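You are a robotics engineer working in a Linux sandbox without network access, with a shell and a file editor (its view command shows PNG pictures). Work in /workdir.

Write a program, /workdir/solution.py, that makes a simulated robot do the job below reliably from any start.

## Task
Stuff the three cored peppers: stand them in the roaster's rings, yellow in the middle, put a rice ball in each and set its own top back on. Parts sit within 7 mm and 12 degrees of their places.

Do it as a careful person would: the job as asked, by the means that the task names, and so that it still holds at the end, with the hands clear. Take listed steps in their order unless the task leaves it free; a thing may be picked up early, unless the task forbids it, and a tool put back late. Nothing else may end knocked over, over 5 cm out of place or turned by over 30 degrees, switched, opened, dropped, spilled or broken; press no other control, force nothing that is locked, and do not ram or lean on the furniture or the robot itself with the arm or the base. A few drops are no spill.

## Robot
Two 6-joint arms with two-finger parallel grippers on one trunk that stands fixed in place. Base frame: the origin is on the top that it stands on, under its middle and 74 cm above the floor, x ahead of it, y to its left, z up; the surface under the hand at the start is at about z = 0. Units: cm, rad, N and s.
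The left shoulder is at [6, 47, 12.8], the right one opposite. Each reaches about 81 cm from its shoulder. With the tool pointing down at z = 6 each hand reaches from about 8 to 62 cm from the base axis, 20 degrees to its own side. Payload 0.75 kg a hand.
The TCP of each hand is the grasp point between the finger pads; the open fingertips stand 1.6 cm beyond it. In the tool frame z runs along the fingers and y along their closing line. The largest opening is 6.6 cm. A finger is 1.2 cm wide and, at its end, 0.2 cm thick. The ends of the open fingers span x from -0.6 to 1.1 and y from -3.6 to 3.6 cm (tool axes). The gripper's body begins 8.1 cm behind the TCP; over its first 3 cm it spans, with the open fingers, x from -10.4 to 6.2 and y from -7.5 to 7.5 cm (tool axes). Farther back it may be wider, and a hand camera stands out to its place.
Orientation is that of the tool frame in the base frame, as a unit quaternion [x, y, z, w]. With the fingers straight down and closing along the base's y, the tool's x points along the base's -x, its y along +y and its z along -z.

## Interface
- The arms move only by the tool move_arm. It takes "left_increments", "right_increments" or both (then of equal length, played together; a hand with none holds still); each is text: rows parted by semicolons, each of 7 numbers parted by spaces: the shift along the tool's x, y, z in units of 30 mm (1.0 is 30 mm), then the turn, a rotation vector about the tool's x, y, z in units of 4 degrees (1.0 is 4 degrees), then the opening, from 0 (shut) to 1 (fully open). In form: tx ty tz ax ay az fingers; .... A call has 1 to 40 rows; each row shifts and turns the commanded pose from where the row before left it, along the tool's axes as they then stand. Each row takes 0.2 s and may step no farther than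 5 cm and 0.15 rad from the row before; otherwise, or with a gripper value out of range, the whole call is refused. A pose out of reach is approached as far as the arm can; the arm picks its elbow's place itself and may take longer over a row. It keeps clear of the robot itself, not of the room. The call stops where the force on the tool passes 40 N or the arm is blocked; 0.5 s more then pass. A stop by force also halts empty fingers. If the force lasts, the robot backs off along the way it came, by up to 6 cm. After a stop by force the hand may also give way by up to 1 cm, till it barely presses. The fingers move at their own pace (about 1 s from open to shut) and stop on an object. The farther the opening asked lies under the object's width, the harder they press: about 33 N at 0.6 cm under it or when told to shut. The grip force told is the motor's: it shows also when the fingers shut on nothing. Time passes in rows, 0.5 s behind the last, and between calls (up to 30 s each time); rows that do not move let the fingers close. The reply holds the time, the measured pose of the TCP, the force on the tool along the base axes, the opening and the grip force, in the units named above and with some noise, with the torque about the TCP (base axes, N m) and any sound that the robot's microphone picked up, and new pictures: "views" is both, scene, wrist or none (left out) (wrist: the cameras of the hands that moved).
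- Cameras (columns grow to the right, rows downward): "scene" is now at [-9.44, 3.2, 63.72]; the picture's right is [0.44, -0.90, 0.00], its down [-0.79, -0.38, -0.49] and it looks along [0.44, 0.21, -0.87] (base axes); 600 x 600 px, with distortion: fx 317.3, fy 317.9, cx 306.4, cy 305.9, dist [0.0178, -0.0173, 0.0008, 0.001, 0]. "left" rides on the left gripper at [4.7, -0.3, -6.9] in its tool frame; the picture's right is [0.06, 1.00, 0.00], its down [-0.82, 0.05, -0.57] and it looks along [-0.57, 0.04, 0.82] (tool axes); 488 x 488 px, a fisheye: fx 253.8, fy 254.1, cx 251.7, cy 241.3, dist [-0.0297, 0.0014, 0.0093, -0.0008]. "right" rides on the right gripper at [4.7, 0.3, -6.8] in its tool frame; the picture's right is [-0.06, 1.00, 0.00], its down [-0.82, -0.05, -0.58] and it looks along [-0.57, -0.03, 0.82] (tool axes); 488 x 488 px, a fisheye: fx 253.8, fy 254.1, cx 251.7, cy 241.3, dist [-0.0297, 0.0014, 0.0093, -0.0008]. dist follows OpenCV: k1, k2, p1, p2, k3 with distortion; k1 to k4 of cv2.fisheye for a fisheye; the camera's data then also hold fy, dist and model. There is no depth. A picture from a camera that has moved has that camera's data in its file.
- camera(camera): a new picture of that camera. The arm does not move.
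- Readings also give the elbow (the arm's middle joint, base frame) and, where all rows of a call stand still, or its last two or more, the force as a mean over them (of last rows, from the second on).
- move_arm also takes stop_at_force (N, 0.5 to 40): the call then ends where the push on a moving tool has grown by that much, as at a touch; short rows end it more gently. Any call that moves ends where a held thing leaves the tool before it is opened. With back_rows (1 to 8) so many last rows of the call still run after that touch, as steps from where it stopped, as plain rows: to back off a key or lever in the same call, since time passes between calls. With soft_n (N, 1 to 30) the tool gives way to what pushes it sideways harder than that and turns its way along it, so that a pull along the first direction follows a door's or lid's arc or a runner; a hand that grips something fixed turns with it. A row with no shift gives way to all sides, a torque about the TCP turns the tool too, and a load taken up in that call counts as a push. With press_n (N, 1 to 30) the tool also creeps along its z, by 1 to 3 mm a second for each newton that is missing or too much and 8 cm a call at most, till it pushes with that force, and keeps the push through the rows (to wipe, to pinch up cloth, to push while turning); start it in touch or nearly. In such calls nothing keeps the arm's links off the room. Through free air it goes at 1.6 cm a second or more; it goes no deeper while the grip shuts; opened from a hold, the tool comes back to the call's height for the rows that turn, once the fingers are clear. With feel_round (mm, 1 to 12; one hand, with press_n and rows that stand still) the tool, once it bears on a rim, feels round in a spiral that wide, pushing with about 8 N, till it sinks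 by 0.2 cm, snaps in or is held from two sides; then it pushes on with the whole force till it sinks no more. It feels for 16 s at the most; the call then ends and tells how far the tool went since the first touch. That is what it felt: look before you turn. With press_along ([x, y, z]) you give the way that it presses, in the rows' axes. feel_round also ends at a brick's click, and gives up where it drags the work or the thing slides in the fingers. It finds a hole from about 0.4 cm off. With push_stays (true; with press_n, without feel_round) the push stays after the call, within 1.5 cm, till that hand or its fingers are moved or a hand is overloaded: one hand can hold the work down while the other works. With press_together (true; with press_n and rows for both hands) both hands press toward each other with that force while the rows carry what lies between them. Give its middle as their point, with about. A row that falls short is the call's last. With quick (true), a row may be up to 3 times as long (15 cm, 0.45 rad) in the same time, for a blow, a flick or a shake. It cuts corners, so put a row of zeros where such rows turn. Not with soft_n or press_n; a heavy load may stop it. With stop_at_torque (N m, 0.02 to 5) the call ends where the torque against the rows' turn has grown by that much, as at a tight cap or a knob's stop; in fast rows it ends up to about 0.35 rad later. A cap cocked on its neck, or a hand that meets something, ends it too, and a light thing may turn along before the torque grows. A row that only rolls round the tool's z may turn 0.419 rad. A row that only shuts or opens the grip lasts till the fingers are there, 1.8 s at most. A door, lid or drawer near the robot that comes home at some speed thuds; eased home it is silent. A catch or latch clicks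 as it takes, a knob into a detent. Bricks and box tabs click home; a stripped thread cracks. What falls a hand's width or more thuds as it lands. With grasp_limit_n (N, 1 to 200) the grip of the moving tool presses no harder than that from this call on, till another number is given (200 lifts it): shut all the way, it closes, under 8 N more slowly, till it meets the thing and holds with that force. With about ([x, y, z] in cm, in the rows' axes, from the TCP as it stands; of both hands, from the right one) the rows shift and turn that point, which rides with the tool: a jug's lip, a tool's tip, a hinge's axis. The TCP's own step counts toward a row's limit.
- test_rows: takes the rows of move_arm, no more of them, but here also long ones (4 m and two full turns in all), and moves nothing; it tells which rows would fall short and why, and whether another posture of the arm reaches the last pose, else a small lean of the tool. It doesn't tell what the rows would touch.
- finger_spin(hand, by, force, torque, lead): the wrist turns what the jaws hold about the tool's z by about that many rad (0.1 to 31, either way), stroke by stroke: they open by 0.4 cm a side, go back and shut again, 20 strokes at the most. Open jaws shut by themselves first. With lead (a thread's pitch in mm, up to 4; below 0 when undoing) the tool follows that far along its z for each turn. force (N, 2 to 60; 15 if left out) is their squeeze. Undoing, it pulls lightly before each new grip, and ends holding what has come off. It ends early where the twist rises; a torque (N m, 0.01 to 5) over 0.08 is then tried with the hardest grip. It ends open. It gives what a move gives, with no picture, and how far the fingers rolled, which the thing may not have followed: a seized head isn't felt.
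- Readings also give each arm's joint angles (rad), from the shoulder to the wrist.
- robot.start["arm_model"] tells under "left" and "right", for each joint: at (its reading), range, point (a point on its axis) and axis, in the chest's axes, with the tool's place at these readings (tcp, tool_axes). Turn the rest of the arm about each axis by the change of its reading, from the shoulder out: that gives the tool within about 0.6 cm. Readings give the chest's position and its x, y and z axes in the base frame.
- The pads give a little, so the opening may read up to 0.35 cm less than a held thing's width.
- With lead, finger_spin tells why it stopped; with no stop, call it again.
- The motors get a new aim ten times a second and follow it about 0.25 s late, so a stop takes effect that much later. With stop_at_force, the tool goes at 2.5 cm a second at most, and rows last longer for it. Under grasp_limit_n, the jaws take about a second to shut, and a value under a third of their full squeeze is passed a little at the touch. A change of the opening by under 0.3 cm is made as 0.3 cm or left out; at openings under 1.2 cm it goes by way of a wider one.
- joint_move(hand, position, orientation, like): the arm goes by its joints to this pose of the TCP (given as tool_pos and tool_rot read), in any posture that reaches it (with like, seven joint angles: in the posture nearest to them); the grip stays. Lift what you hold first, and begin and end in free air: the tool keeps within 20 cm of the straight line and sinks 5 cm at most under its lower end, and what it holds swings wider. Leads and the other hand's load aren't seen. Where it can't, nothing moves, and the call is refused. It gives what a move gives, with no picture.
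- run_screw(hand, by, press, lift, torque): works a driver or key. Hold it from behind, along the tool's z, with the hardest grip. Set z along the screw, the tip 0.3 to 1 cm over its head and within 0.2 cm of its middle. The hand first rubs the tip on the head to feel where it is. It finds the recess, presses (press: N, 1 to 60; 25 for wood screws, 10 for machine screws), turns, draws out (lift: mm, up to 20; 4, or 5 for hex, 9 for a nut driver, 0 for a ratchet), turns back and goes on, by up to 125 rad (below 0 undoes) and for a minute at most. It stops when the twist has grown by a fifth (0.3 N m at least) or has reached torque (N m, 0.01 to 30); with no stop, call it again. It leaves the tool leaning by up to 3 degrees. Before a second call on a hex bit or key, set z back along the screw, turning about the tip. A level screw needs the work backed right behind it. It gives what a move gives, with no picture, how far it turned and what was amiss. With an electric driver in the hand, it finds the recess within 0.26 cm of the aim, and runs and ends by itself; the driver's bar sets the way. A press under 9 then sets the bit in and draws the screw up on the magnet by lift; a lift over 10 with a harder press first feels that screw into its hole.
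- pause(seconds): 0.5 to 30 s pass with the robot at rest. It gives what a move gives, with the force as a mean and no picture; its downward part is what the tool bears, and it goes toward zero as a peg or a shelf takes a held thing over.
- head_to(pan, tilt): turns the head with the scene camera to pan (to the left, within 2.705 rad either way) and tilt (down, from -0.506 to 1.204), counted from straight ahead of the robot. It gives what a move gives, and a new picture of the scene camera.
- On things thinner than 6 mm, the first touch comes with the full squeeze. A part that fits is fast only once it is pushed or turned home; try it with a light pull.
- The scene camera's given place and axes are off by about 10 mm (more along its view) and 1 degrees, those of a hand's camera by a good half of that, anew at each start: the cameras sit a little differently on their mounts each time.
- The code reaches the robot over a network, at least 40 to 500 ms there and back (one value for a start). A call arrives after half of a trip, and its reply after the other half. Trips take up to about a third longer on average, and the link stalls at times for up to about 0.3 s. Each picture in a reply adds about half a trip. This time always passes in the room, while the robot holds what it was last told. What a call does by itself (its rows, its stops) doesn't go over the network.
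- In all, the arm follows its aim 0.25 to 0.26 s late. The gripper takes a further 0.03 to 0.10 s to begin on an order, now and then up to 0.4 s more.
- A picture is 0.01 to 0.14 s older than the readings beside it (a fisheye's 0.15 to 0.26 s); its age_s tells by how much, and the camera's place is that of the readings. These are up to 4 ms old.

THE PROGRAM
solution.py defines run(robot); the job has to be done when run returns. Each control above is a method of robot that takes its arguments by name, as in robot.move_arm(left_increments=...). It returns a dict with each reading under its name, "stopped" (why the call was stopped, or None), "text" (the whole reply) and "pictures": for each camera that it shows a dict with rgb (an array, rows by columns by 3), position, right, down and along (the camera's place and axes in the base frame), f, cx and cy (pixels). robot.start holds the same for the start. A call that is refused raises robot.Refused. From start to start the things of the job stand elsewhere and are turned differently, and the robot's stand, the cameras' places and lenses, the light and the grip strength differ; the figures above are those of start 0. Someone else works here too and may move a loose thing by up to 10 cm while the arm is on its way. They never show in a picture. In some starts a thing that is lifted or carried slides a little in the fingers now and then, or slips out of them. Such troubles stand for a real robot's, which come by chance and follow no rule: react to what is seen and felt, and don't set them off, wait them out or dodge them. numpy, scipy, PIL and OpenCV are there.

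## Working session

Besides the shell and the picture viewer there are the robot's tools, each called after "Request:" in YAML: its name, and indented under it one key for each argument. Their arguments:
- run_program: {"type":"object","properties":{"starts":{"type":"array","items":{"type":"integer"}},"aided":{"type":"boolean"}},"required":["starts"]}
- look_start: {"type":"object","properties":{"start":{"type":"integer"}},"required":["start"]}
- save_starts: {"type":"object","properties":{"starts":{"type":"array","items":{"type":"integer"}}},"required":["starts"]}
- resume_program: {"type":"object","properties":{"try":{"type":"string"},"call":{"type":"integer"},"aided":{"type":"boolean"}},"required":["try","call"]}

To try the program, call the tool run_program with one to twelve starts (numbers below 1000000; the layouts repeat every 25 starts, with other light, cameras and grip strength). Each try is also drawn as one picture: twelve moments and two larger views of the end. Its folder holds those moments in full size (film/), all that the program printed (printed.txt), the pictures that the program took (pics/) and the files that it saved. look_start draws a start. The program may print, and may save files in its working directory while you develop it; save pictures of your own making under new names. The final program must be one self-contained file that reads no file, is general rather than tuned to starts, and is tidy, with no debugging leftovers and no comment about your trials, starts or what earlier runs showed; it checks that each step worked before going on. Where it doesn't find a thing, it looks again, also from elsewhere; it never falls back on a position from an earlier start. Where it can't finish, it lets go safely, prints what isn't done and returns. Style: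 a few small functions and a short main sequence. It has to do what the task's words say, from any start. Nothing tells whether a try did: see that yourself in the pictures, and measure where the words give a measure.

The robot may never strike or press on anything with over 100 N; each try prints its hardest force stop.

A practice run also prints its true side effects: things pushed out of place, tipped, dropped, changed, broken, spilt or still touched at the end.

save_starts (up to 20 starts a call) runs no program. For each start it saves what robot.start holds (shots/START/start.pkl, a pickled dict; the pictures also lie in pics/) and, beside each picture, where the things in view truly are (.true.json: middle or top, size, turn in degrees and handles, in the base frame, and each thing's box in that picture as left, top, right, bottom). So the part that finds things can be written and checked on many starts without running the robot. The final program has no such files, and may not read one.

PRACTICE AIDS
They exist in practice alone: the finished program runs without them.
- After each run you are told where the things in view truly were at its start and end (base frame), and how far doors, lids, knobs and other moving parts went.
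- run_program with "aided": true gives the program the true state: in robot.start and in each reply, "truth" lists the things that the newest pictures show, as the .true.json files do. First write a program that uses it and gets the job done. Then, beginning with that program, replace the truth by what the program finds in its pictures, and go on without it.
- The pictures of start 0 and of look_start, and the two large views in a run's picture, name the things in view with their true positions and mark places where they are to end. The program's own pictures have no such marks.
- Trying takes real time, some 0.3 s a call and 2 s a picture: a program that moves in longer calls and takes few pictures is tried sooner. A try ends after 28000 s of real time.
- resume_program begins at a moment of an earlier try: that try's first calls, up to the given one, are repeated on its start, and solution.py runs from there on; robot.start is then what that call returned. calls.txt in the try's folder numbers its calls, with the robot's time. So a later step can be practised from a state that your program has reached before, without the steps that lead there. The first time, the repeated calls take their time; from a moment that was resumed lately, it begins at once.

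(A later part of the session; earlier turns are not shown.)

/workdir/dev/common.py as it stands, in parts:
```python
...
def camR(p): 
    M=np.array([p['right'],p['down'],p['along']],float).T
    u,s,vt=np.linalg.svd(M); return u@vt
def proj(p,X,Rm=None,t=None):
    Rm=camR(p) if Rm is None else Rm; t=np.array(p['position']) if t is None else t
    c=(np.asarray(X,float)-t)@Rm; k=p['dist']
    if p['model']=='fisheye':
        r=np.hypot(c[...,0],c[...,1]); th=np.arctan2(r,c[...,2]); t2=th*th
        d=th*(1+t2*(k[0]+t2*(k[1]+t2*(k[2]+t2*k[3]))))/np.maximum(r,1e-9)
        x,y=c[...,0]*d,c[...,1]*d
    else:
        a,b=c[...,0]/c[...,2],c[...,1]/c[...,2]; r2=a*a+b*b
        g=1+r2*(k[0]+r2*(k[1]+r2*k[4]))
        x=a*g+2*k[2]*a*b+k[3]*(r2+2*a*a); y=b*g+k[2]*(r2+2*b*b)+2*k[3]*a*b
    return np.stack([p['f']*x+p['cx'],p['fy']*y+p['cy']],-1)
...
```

View /workdir/dev/t.png

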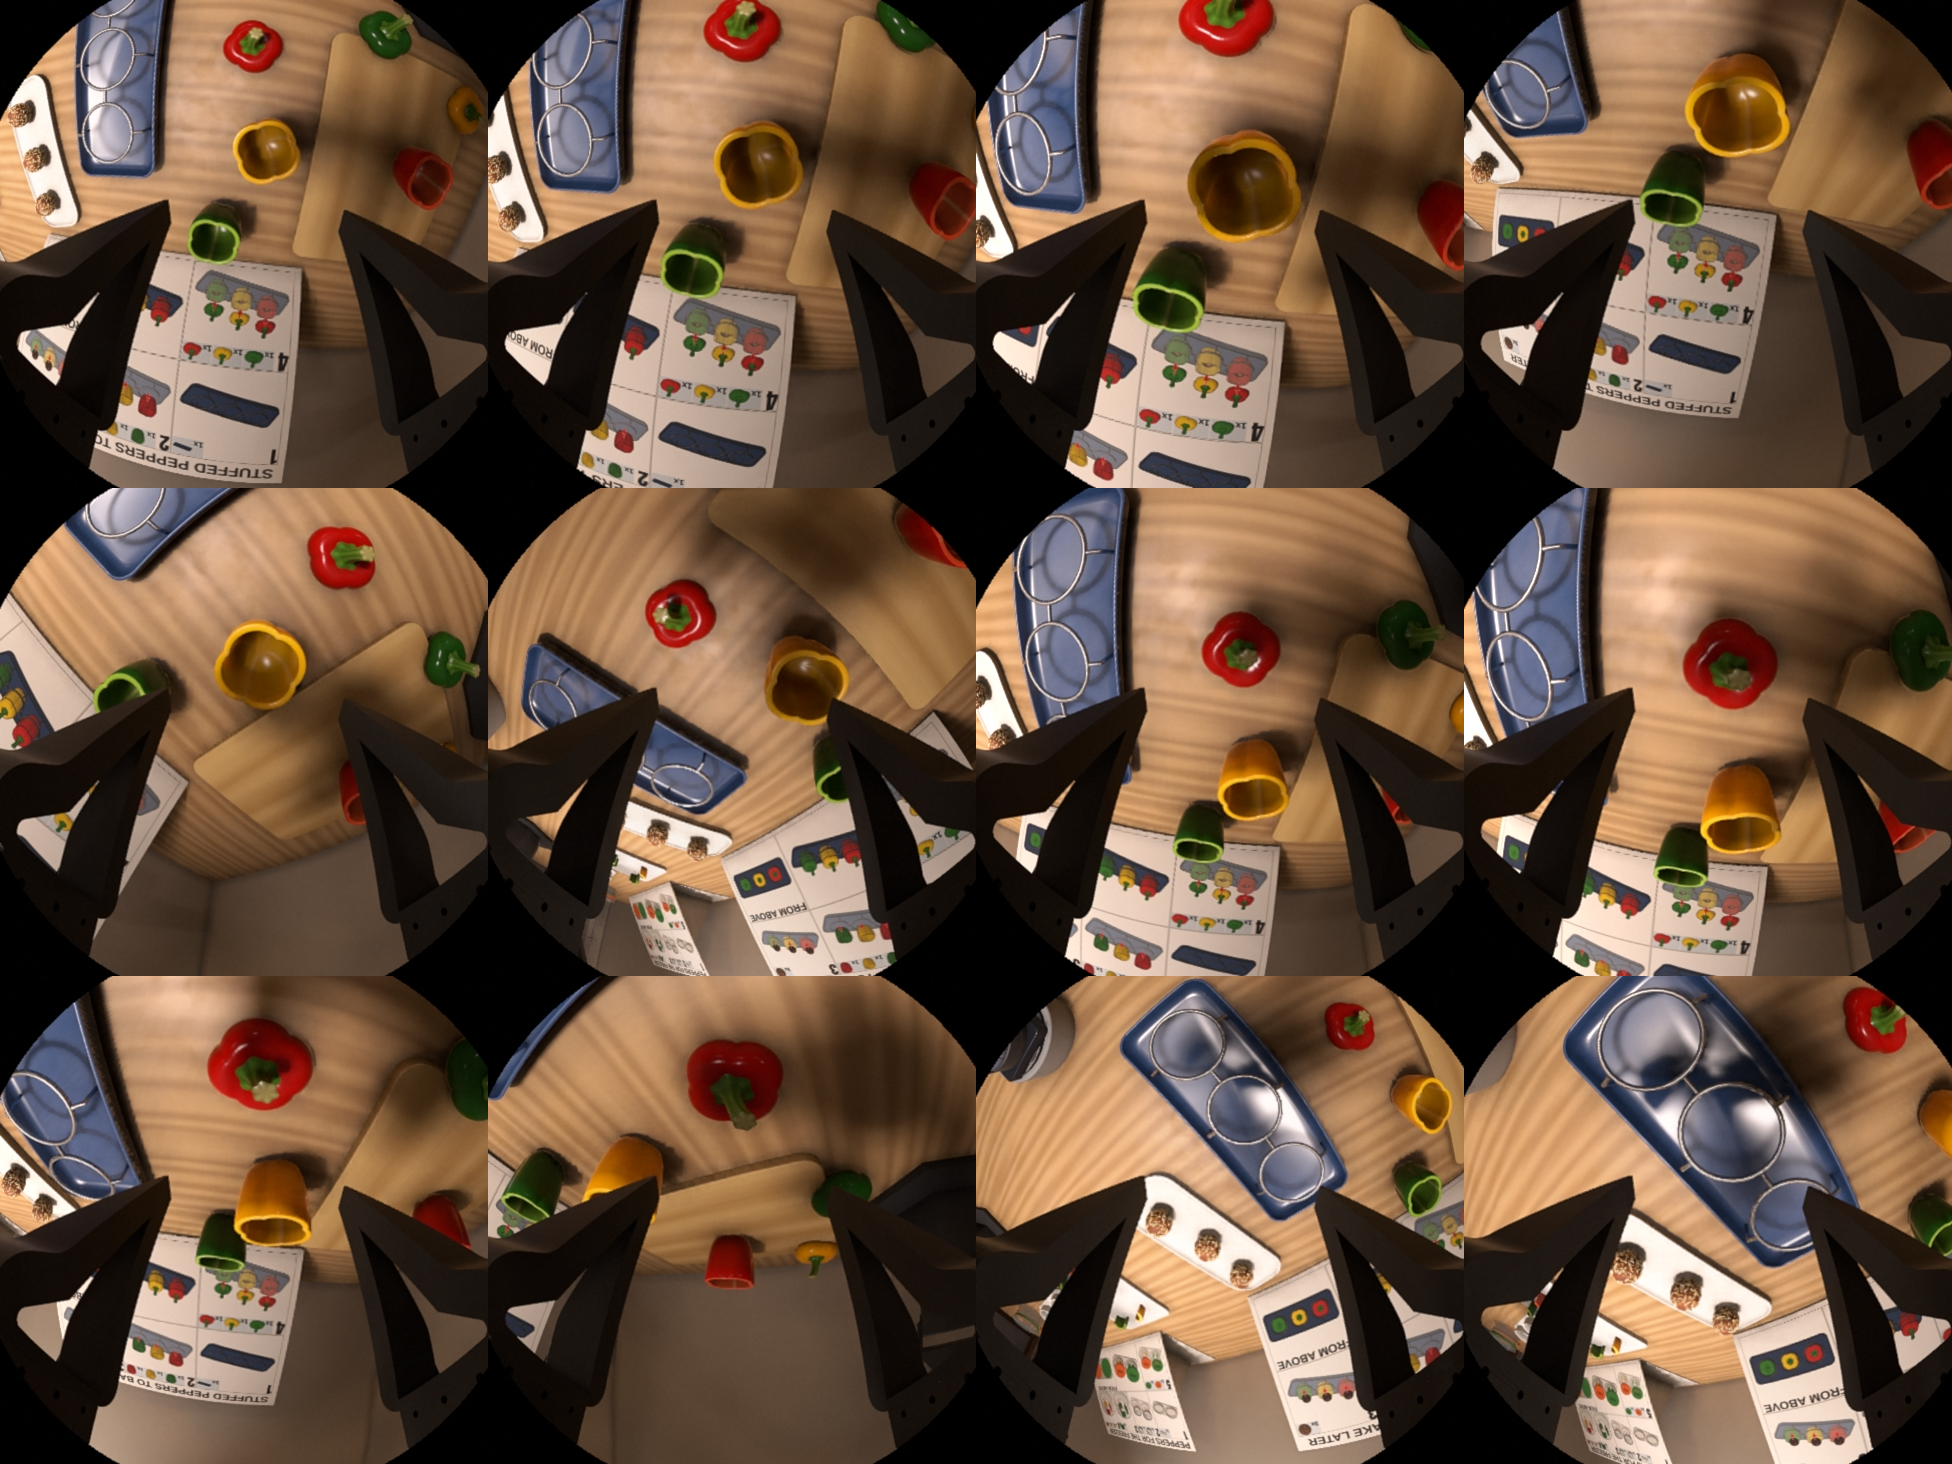

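View /workdir/dev/t2.png

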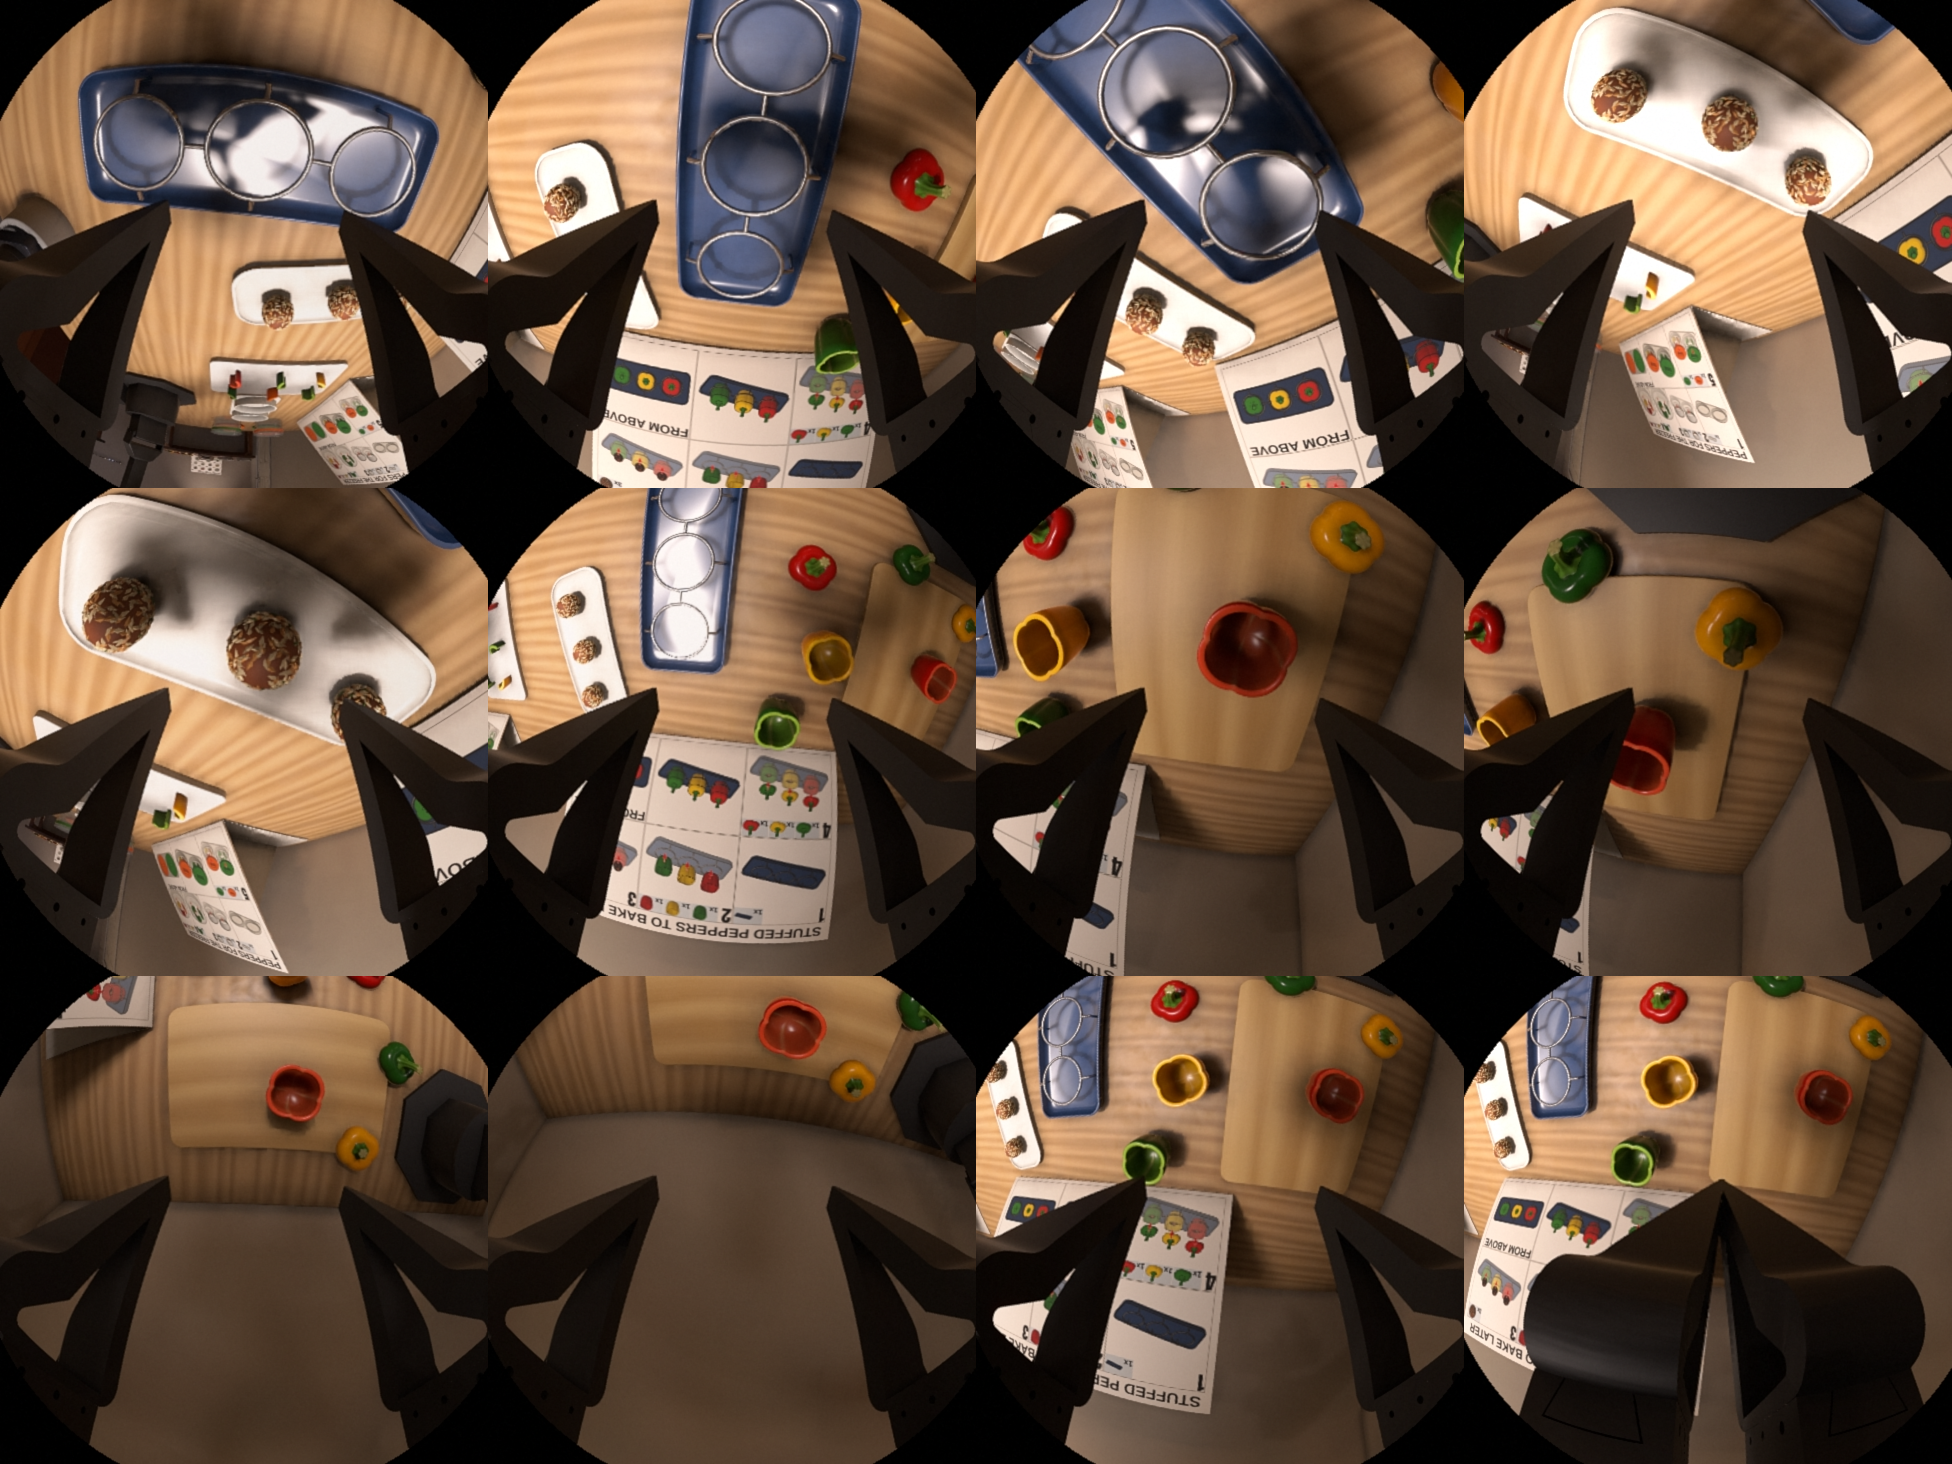

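```bash
cd /workdir/dev; cat > m2.py <<'E'
from common import *
L=pickle.load(open('../runs/005_start0/log.pkl','rb'))
P=[l[3]['pictures']['left'] for l in L if l[0]=='cam']
def crop(i,X,w):
    uv=proj(P[i],X).astype(int); im=cv2.getRectSubPix(P[i]['rgb'][...,::-1].copy(),(w,w),(float(uv[0]),float(uv[1])))
    return cv2.resize(im,(400,400),interpolation=cv2.INTER_CUBIC)
a=[crop(2,[32.5,27.9,4],150),crop(18,[31.7,44,5],140),crop(8,[32.5,27.9,3],120),crop(2,[42.5,23.7,3],120),crop(7,[22.6,25.5,2],130),crop(9,[22.6,25.5,2],130),crop(19,[17.8,38.2,2],120),crop(9,[22.6,50.4,2],70)]
cv2.imwrite('t.png',np.vstack([np.hstack(a[:4]),np.hstack(a[4:])]))
H=[l[3]['pictures']['scene']['rgb'][...,::-1] for l in L if l[0]=='head']
cv2.imwrite('t2.png',np.hstack(H))
import glob
for i in range(25):
    T={}
    for c in ['scene','left','right']:
        for t in json.load(open(f'../shots/{i}/pics/000_{c}.true.json'))['things']:
            if t['name'] in('leaflet','small white chopping board','bamboo chopping board'): T[(t['name'][:5],tuple(t['centre']))]=t['yaw']
    print(i,T)
E
python3 m2.py
```

```text
0 {('bambo', (32.8, 42.1, 0.5)): -90.0, ('leafl', (58.2, 13.9, 13.3)): -90.0}
1 {('leafl', (58.2, -52.1, 13.3)): -90.0, ('small', (32.3, -29.6, 0.5)): -90.0}
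2 {('bambo', (32.8, 42.1, 0.5)): -90.0, ('leafl', (58.2, 13.9, 13.3)): -90.0}
3 {('leafl', (63.2, -47.1, 13.3)): -90.0}
4 {('bambo', (32.8, 42.1, 0.5)): -90.0, ('leafl', (58.2, 9.3, 13.3)): -90.0}
5 {('bambo', (38.3, 46.0, 0.5)): -89.0, ('small', (37.3, -29.6, 0.5)): -90.0}
6 {('bambo', (36.6, 42.7, 0.5)): -89.0, ('leafl', (60.6, 8.8, 13.3)): -90.0}
7 {('bambo', (35.0, 44.3, 0.5)): -90.0, ('leafl', (63.2, -47.1, 13.3)): -90.0}
8 {('bambo', (35.6, 48.6, 0.5)): -98.0, ('leafl', (63.2, -47.1, 13.3)): -90.0}
9 {('leafl', (58.2, -52.1, 13.3)): -90.0, ('bambo', (32.8, 42.1, 0.5)): -90.0}
10 {('bambo', (38.3, 47.3, 0.5)): -90.0, ('leafl', (63.2, -47.1, 13.3)): -90.0}
11 {('bambo', (30.8, 42.0, 0.5)): -96.0, ('leafl', (58.1, 12.9, 13.3)): -90.0}
12 {('leafl', (63.2, -37.1, 13.3)): -90.0}
13 {('leafl', (58.2, 13.9, 13.3)): -90.0, ('bambo', (32.8, 42.1, 0.5)): -90.0}
14 {('bambo', (34.3, 48.6, 0.5)): -83.0, ('small', (37.3, -24.6, 0.5)): -90.0}
15 {('leafl', (63.2, -47.1, 13.3)): -90.0}
16 {('leafl', (58.2, -42.1, 13.3)): -90.0, ('bambo', (31.9, 50.7, 0.5)): -94.0}
17 {('bambo', (37.8, 42.1, 0.5)): -90.0, ('leafl', (63.2, 13.9, 13.3)): -90.0}
18 {('small', (32.3, -29.6, 0.5)): -90.0, ('leafl', (58.2, 13.9, 13.3)): -90.0}
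19 {('leafl', (63.2, -47.1, 13.3)): -90.0}
20 {('bambo', (36.6, 43.1, 0.5)): -96.0, ('small', (37.3, -29.6, 0.5)): -90.0}
21 {('bambo', (33.3, 41.5, 0.5)): -91.0, ('leafl', (58.5, 15.7, 13.3)): -90.0}
22 {('bambo', (32.8, 42.1, 0.5)): -90.0, ('leafl', (58.2, 13.9, 13.3)): -90.0}
23 {('leafl', (58.2, -52.1, 13.3)): -90.0, ('bambo', (32.8, 42.1, 0.5)): -90.0}
24 {('leafl', (58.2, -52.1, 13.3)): -90.0, ('bambo', (36.8, 46.1, 0.5)): -90.0}
```

View /workdir/dev/t.png

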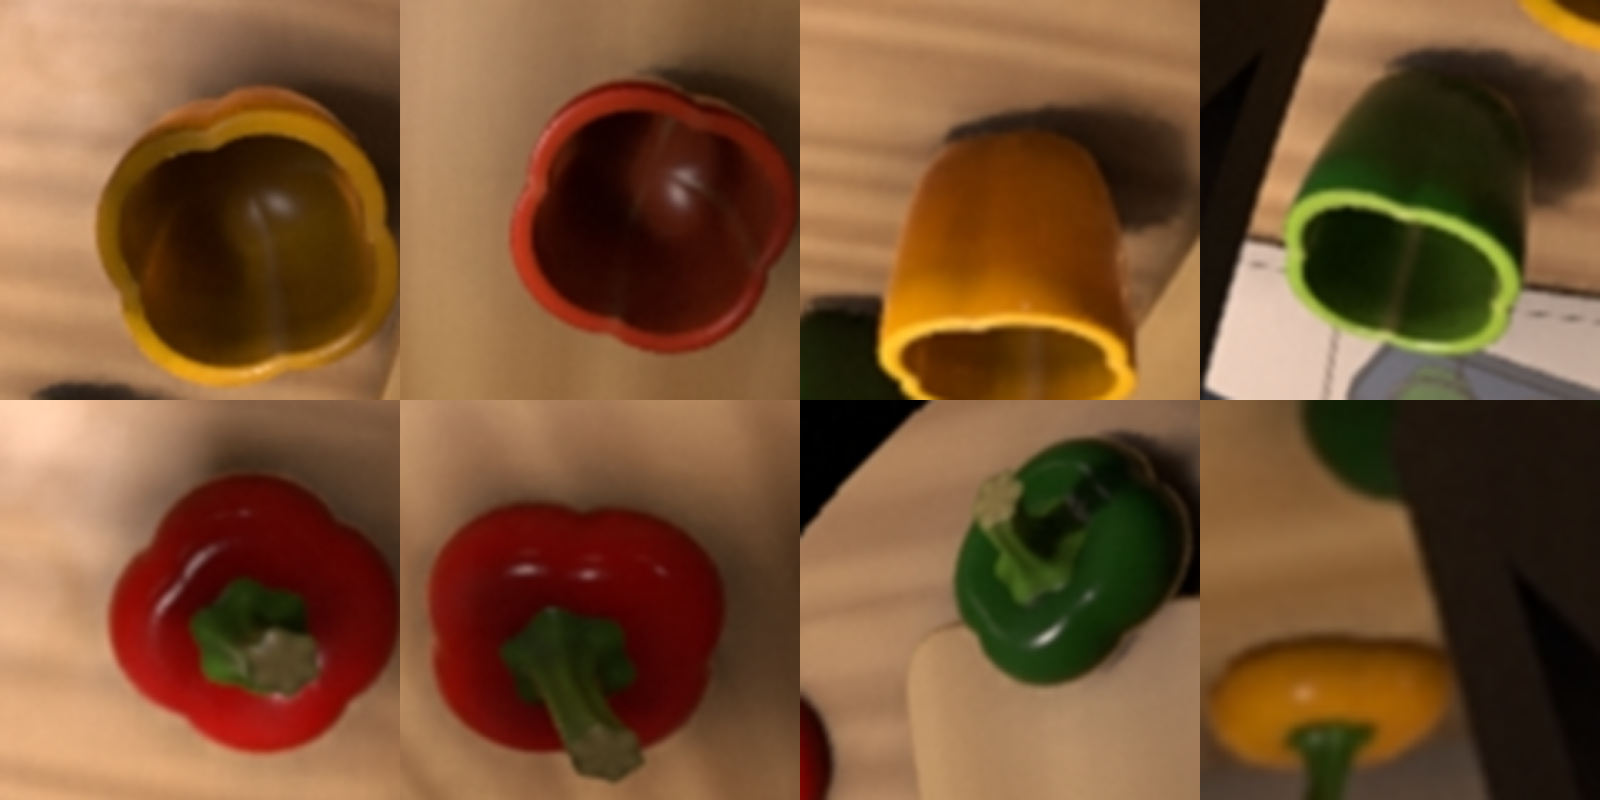

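View /workdir/dev/t2.png

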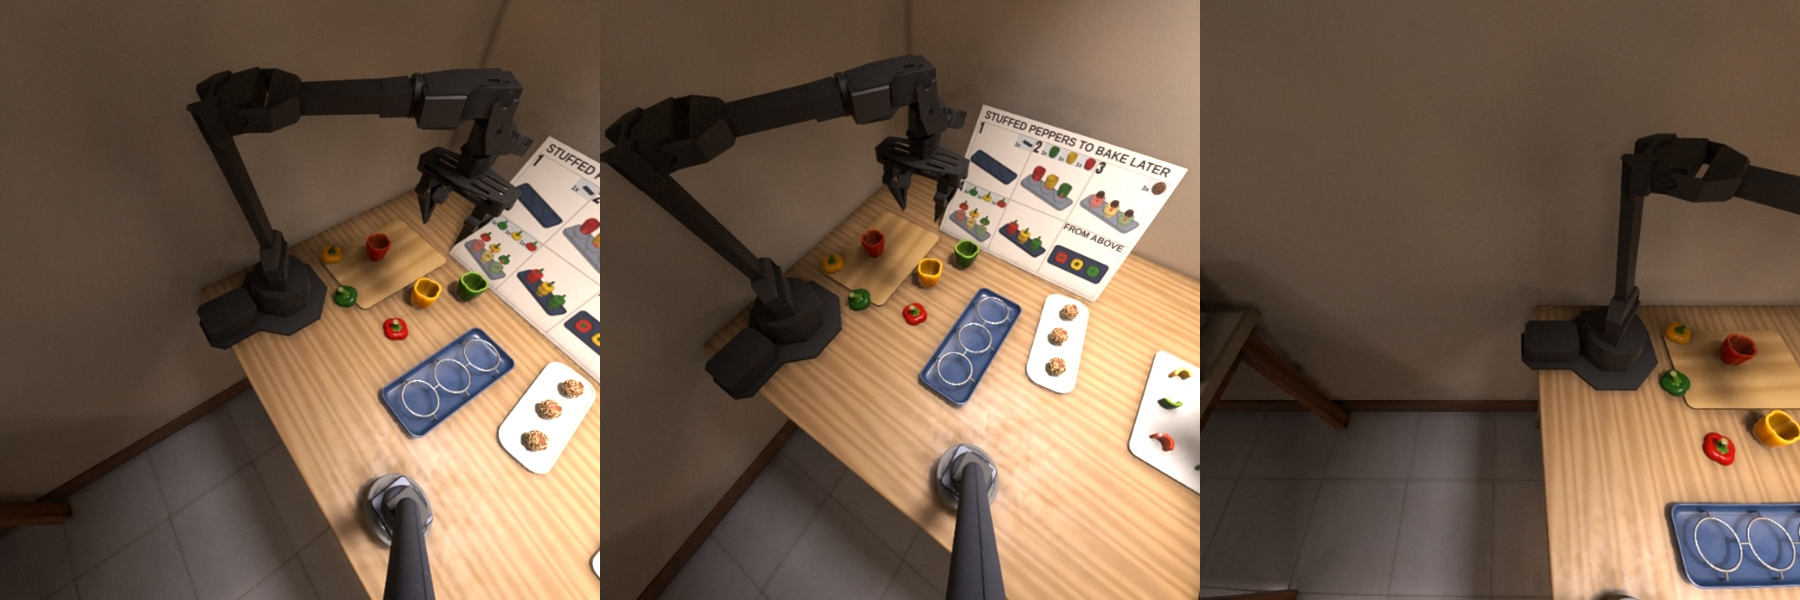

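```bash
cd /workdir/dev; cat > col.py <<'E'
from common import *
def rays(p,uv):
    x=(uv[...,0]-p['cx'])/p['f'];y=(uv[...,1]-p['cy'])/p['fy']
    if p['model']=='fisheye':
        r=np.hypot(x,y);th=r.copy();k=p['dist']
        for _ in range(5):
            t2=th*th; th=r/(1+t2*(k[0]+t2*(k[1]+t2*(k[2]+t2*k[3]))))
        s=np.sin(th)/np.maximum(r,1e-9); v=np.stack([x*s,y*s,np.cos(th)],-1)
    else: v=np.stack([x,y,np.ones_like(x)],-1)
    return v@camR(p).T
if __name__=='__main__':
  out=[];hist=np.zeros((2,400,400))
  for i in range(40):
    d=pickle.load(open(f'../shots/{i}/start.pkl','rb'));s=''
    for k,c in enumerate(['scene','left']):
        p=d['pictures'][c]; im=cv2.GaussianBlur(p['rgb'].astype(np.float32),(0,0),0.8)
        g=np.stack(np.meshgrid(np.arange(45,10,-.5),np.arange(50,-10,-.5),[0],indexing='ij'),-1).reshape(-1,3)
        uv=proj(p,g).astype(int); ok=(uv>=0).all(1)&(uv<im.shape[0]).all(1); px=im[uv[ok,1],uv[ok,0]]; px=px[px.sum(1)>150]
        w=np.median(px/px[:,1:2],0); s+=f' {c} wood {np.round(w,2)} G {np.median(px[:,1]):.0f}'
        n=im/w+2
        u=np.log(n[...,0]/n[...,1]);v=np.log(n[...,2]/n[...,1]); m=im.max(2)>30
        hist[k]+=np.histogram2d(v[m],u[m],400,[[-3,2],[-2,3]])[0]
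    if i<12: print(i,s)
  h=np.log1p(np.hstack(hist)); h=cv2.applyColorMap((h/h.max()*255*1.3).clip(0,255).astype(np.uint8),cv2.COLORMAP_TURBO)
  for k in range(0,800,80): h[:,k]=128
  for k in range(0,400,80): h[k]=128
  cv2.imwrite('t.png',cv2.resize(h,None,fx=1.5,fy=1.5))
E
python3 col.py
```

```text
0  scene wood [1.32 1.   0.69] G 133 left wood [1.32 1.   0.71] G 128
1  scene wood [1.34 1.   0.66] G 98 left wood [1.33 1.   0.65] G 128
2  scene wood [1.49 1.   0.61] G 97 left wood [1.31 1.   0.65] G 117
3  scene wood [0.89 1.   0.81] G 121 left wood [1.35 1.   0.65] G 125
4  scene wood [1.26 1.   0.72] G 123 left wood [1.24 1.   0.73] G 129
5  scene wood [1.3 1.  0.7] G 88 left wood [1.31 1.   0.69] G 104
6  scene wood [1.36 1.   0.64] G 103 left wood [1.33 1.   0.64] G 106
7  scene wood [1.32 1.   0.68] G 108 left wood [1.34 1.   0.66] G 102
8  scene wood [1.34 1.   0.67] G 100 left wood [1.35 1.   0.67] G 98
9  scene wood [1.23 1.   0.68] G 103 left wood [1.19 1.   0.71] G 119
10  scene wood [1.33 1.   0.65] G 98 left wood [1.24 1.   0.68] G 121
11  scene wood [1.27 1.   0.69] G 102 left wood [1.26 1.   0.71] G 130
```

View /workdir/dev/t.png

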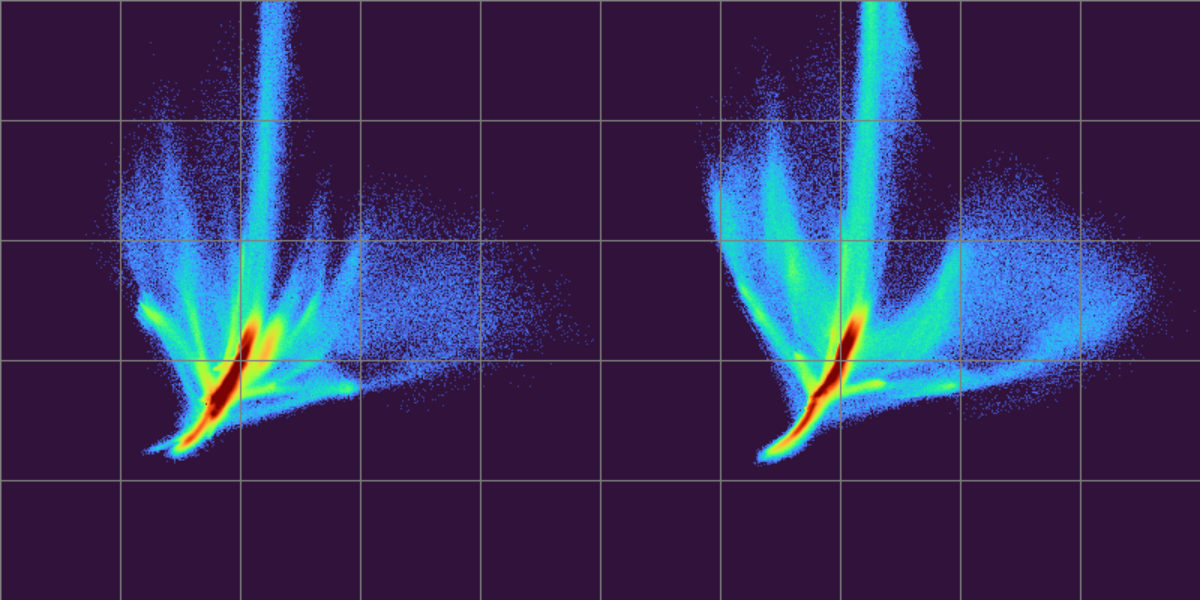

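```bash
cd /workdir/dev; cat > vis0.py <<'E'
from common import *
from col import rays
def rot(v): return R.from_rotvec(v).as_matrix()
def rz(d): return R.from_euler('z',d,degrees=True).as_matrix()
def sig(x): return 1/(1+np.exp(-np.clip(x,-30,30)))
class V:
    def __init__(s,p,wood):
        s.p=p; s.R=camR(p); s.t=np.array(p['position'],float); s.R0=s.R.copy(); s.t0=s.t.copy()
        n=cv2.GaussianBlur(p['rgb'].astype(np.float32),(0,0),0.7)/np.float32(wood); s.n=n
        l=np.log(n+2); u=l[...,0]-l[...,1]; v=l[...,2]-l[...,1]; s.u=u;s.v=v
        r,g,b=n[...,0],n[...,1],n[...,2]
        s.prob={'red':sig((u-0.5+0.1*v)/0.07),'yellow':sig((-v-0.55)/0.07)*sig((u+0.17)/0.04)*sig((0.6-u)/0.05),
          'green':sig((-u-0.28-0.25*np.maximum(v,-0.2))/0.04)*sig((0.15-v)/0.06),'blue':sig((v-u-0.75)/0.08)*sig((v-0.3)/0.05)}
        s.lin={'red':r-g,'yellow':g-b,'green':g-r*0.8-b*0.2,'blue':b-r}
    def proj(s,X,d=None):
        if d is None: return proj(s.p,X,s.R,s.t)
        return proj(s.p,X,rot(d[:3])@s.R,s.t+d[3:])
def samp(im,uv): return cv2.remap(im.astype(np.float32),uv[...,0].astype(np.float32),uv[...,1].astype(np.float32),cv2.INTER_LINEAR,borderMode=cv2.BORDER_REPLICATE)
def woodof(p):
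    im=cv2.GaussianBlur(p['rgb'].astype(np.float32),(0,0),0.8)
    g=np.stack(np.meshgrid(np.arange(45,10,-.5),np.arange(50,-10,-.5),[0],indexing='ij'),-1).reshape(-1,3)
    uv=proj(p,g).astype(int); ok=(uv>=0).all(1)&(uv<im.shape[0]).all(1); px=im[uv[ok,1],uv[ok,0]]; px=px[px.sum(1)>150]
    return np.median(px/px[:,1:2],0)
if __name__=='__main__':
    L=pickle.load(open('../runs/005_start0/log.pkl','rb'))
    P=[l[3]['pictures']['left'] for l in L if l[0]=='cam']
    w=woodof(P[0]); o=[]
    for i in (2,12,19):
        v=V(P[i],w); pr=v.prob
        im=np.stack([pr['blue'],pr['green']+pr['yellow'],pr['red']+pr['yellow']],-1)
        o.append(np.vstack([(im*255).clip(0,255),np.repeat(((v.v-v.u)[...,None]*100+80).clip(0,255),3,2)]))
    cv2.imwrite('t.png',np.hstack(o).astype(np.uint8))
E
python3 vis0.py
```

```text
(no output)
```

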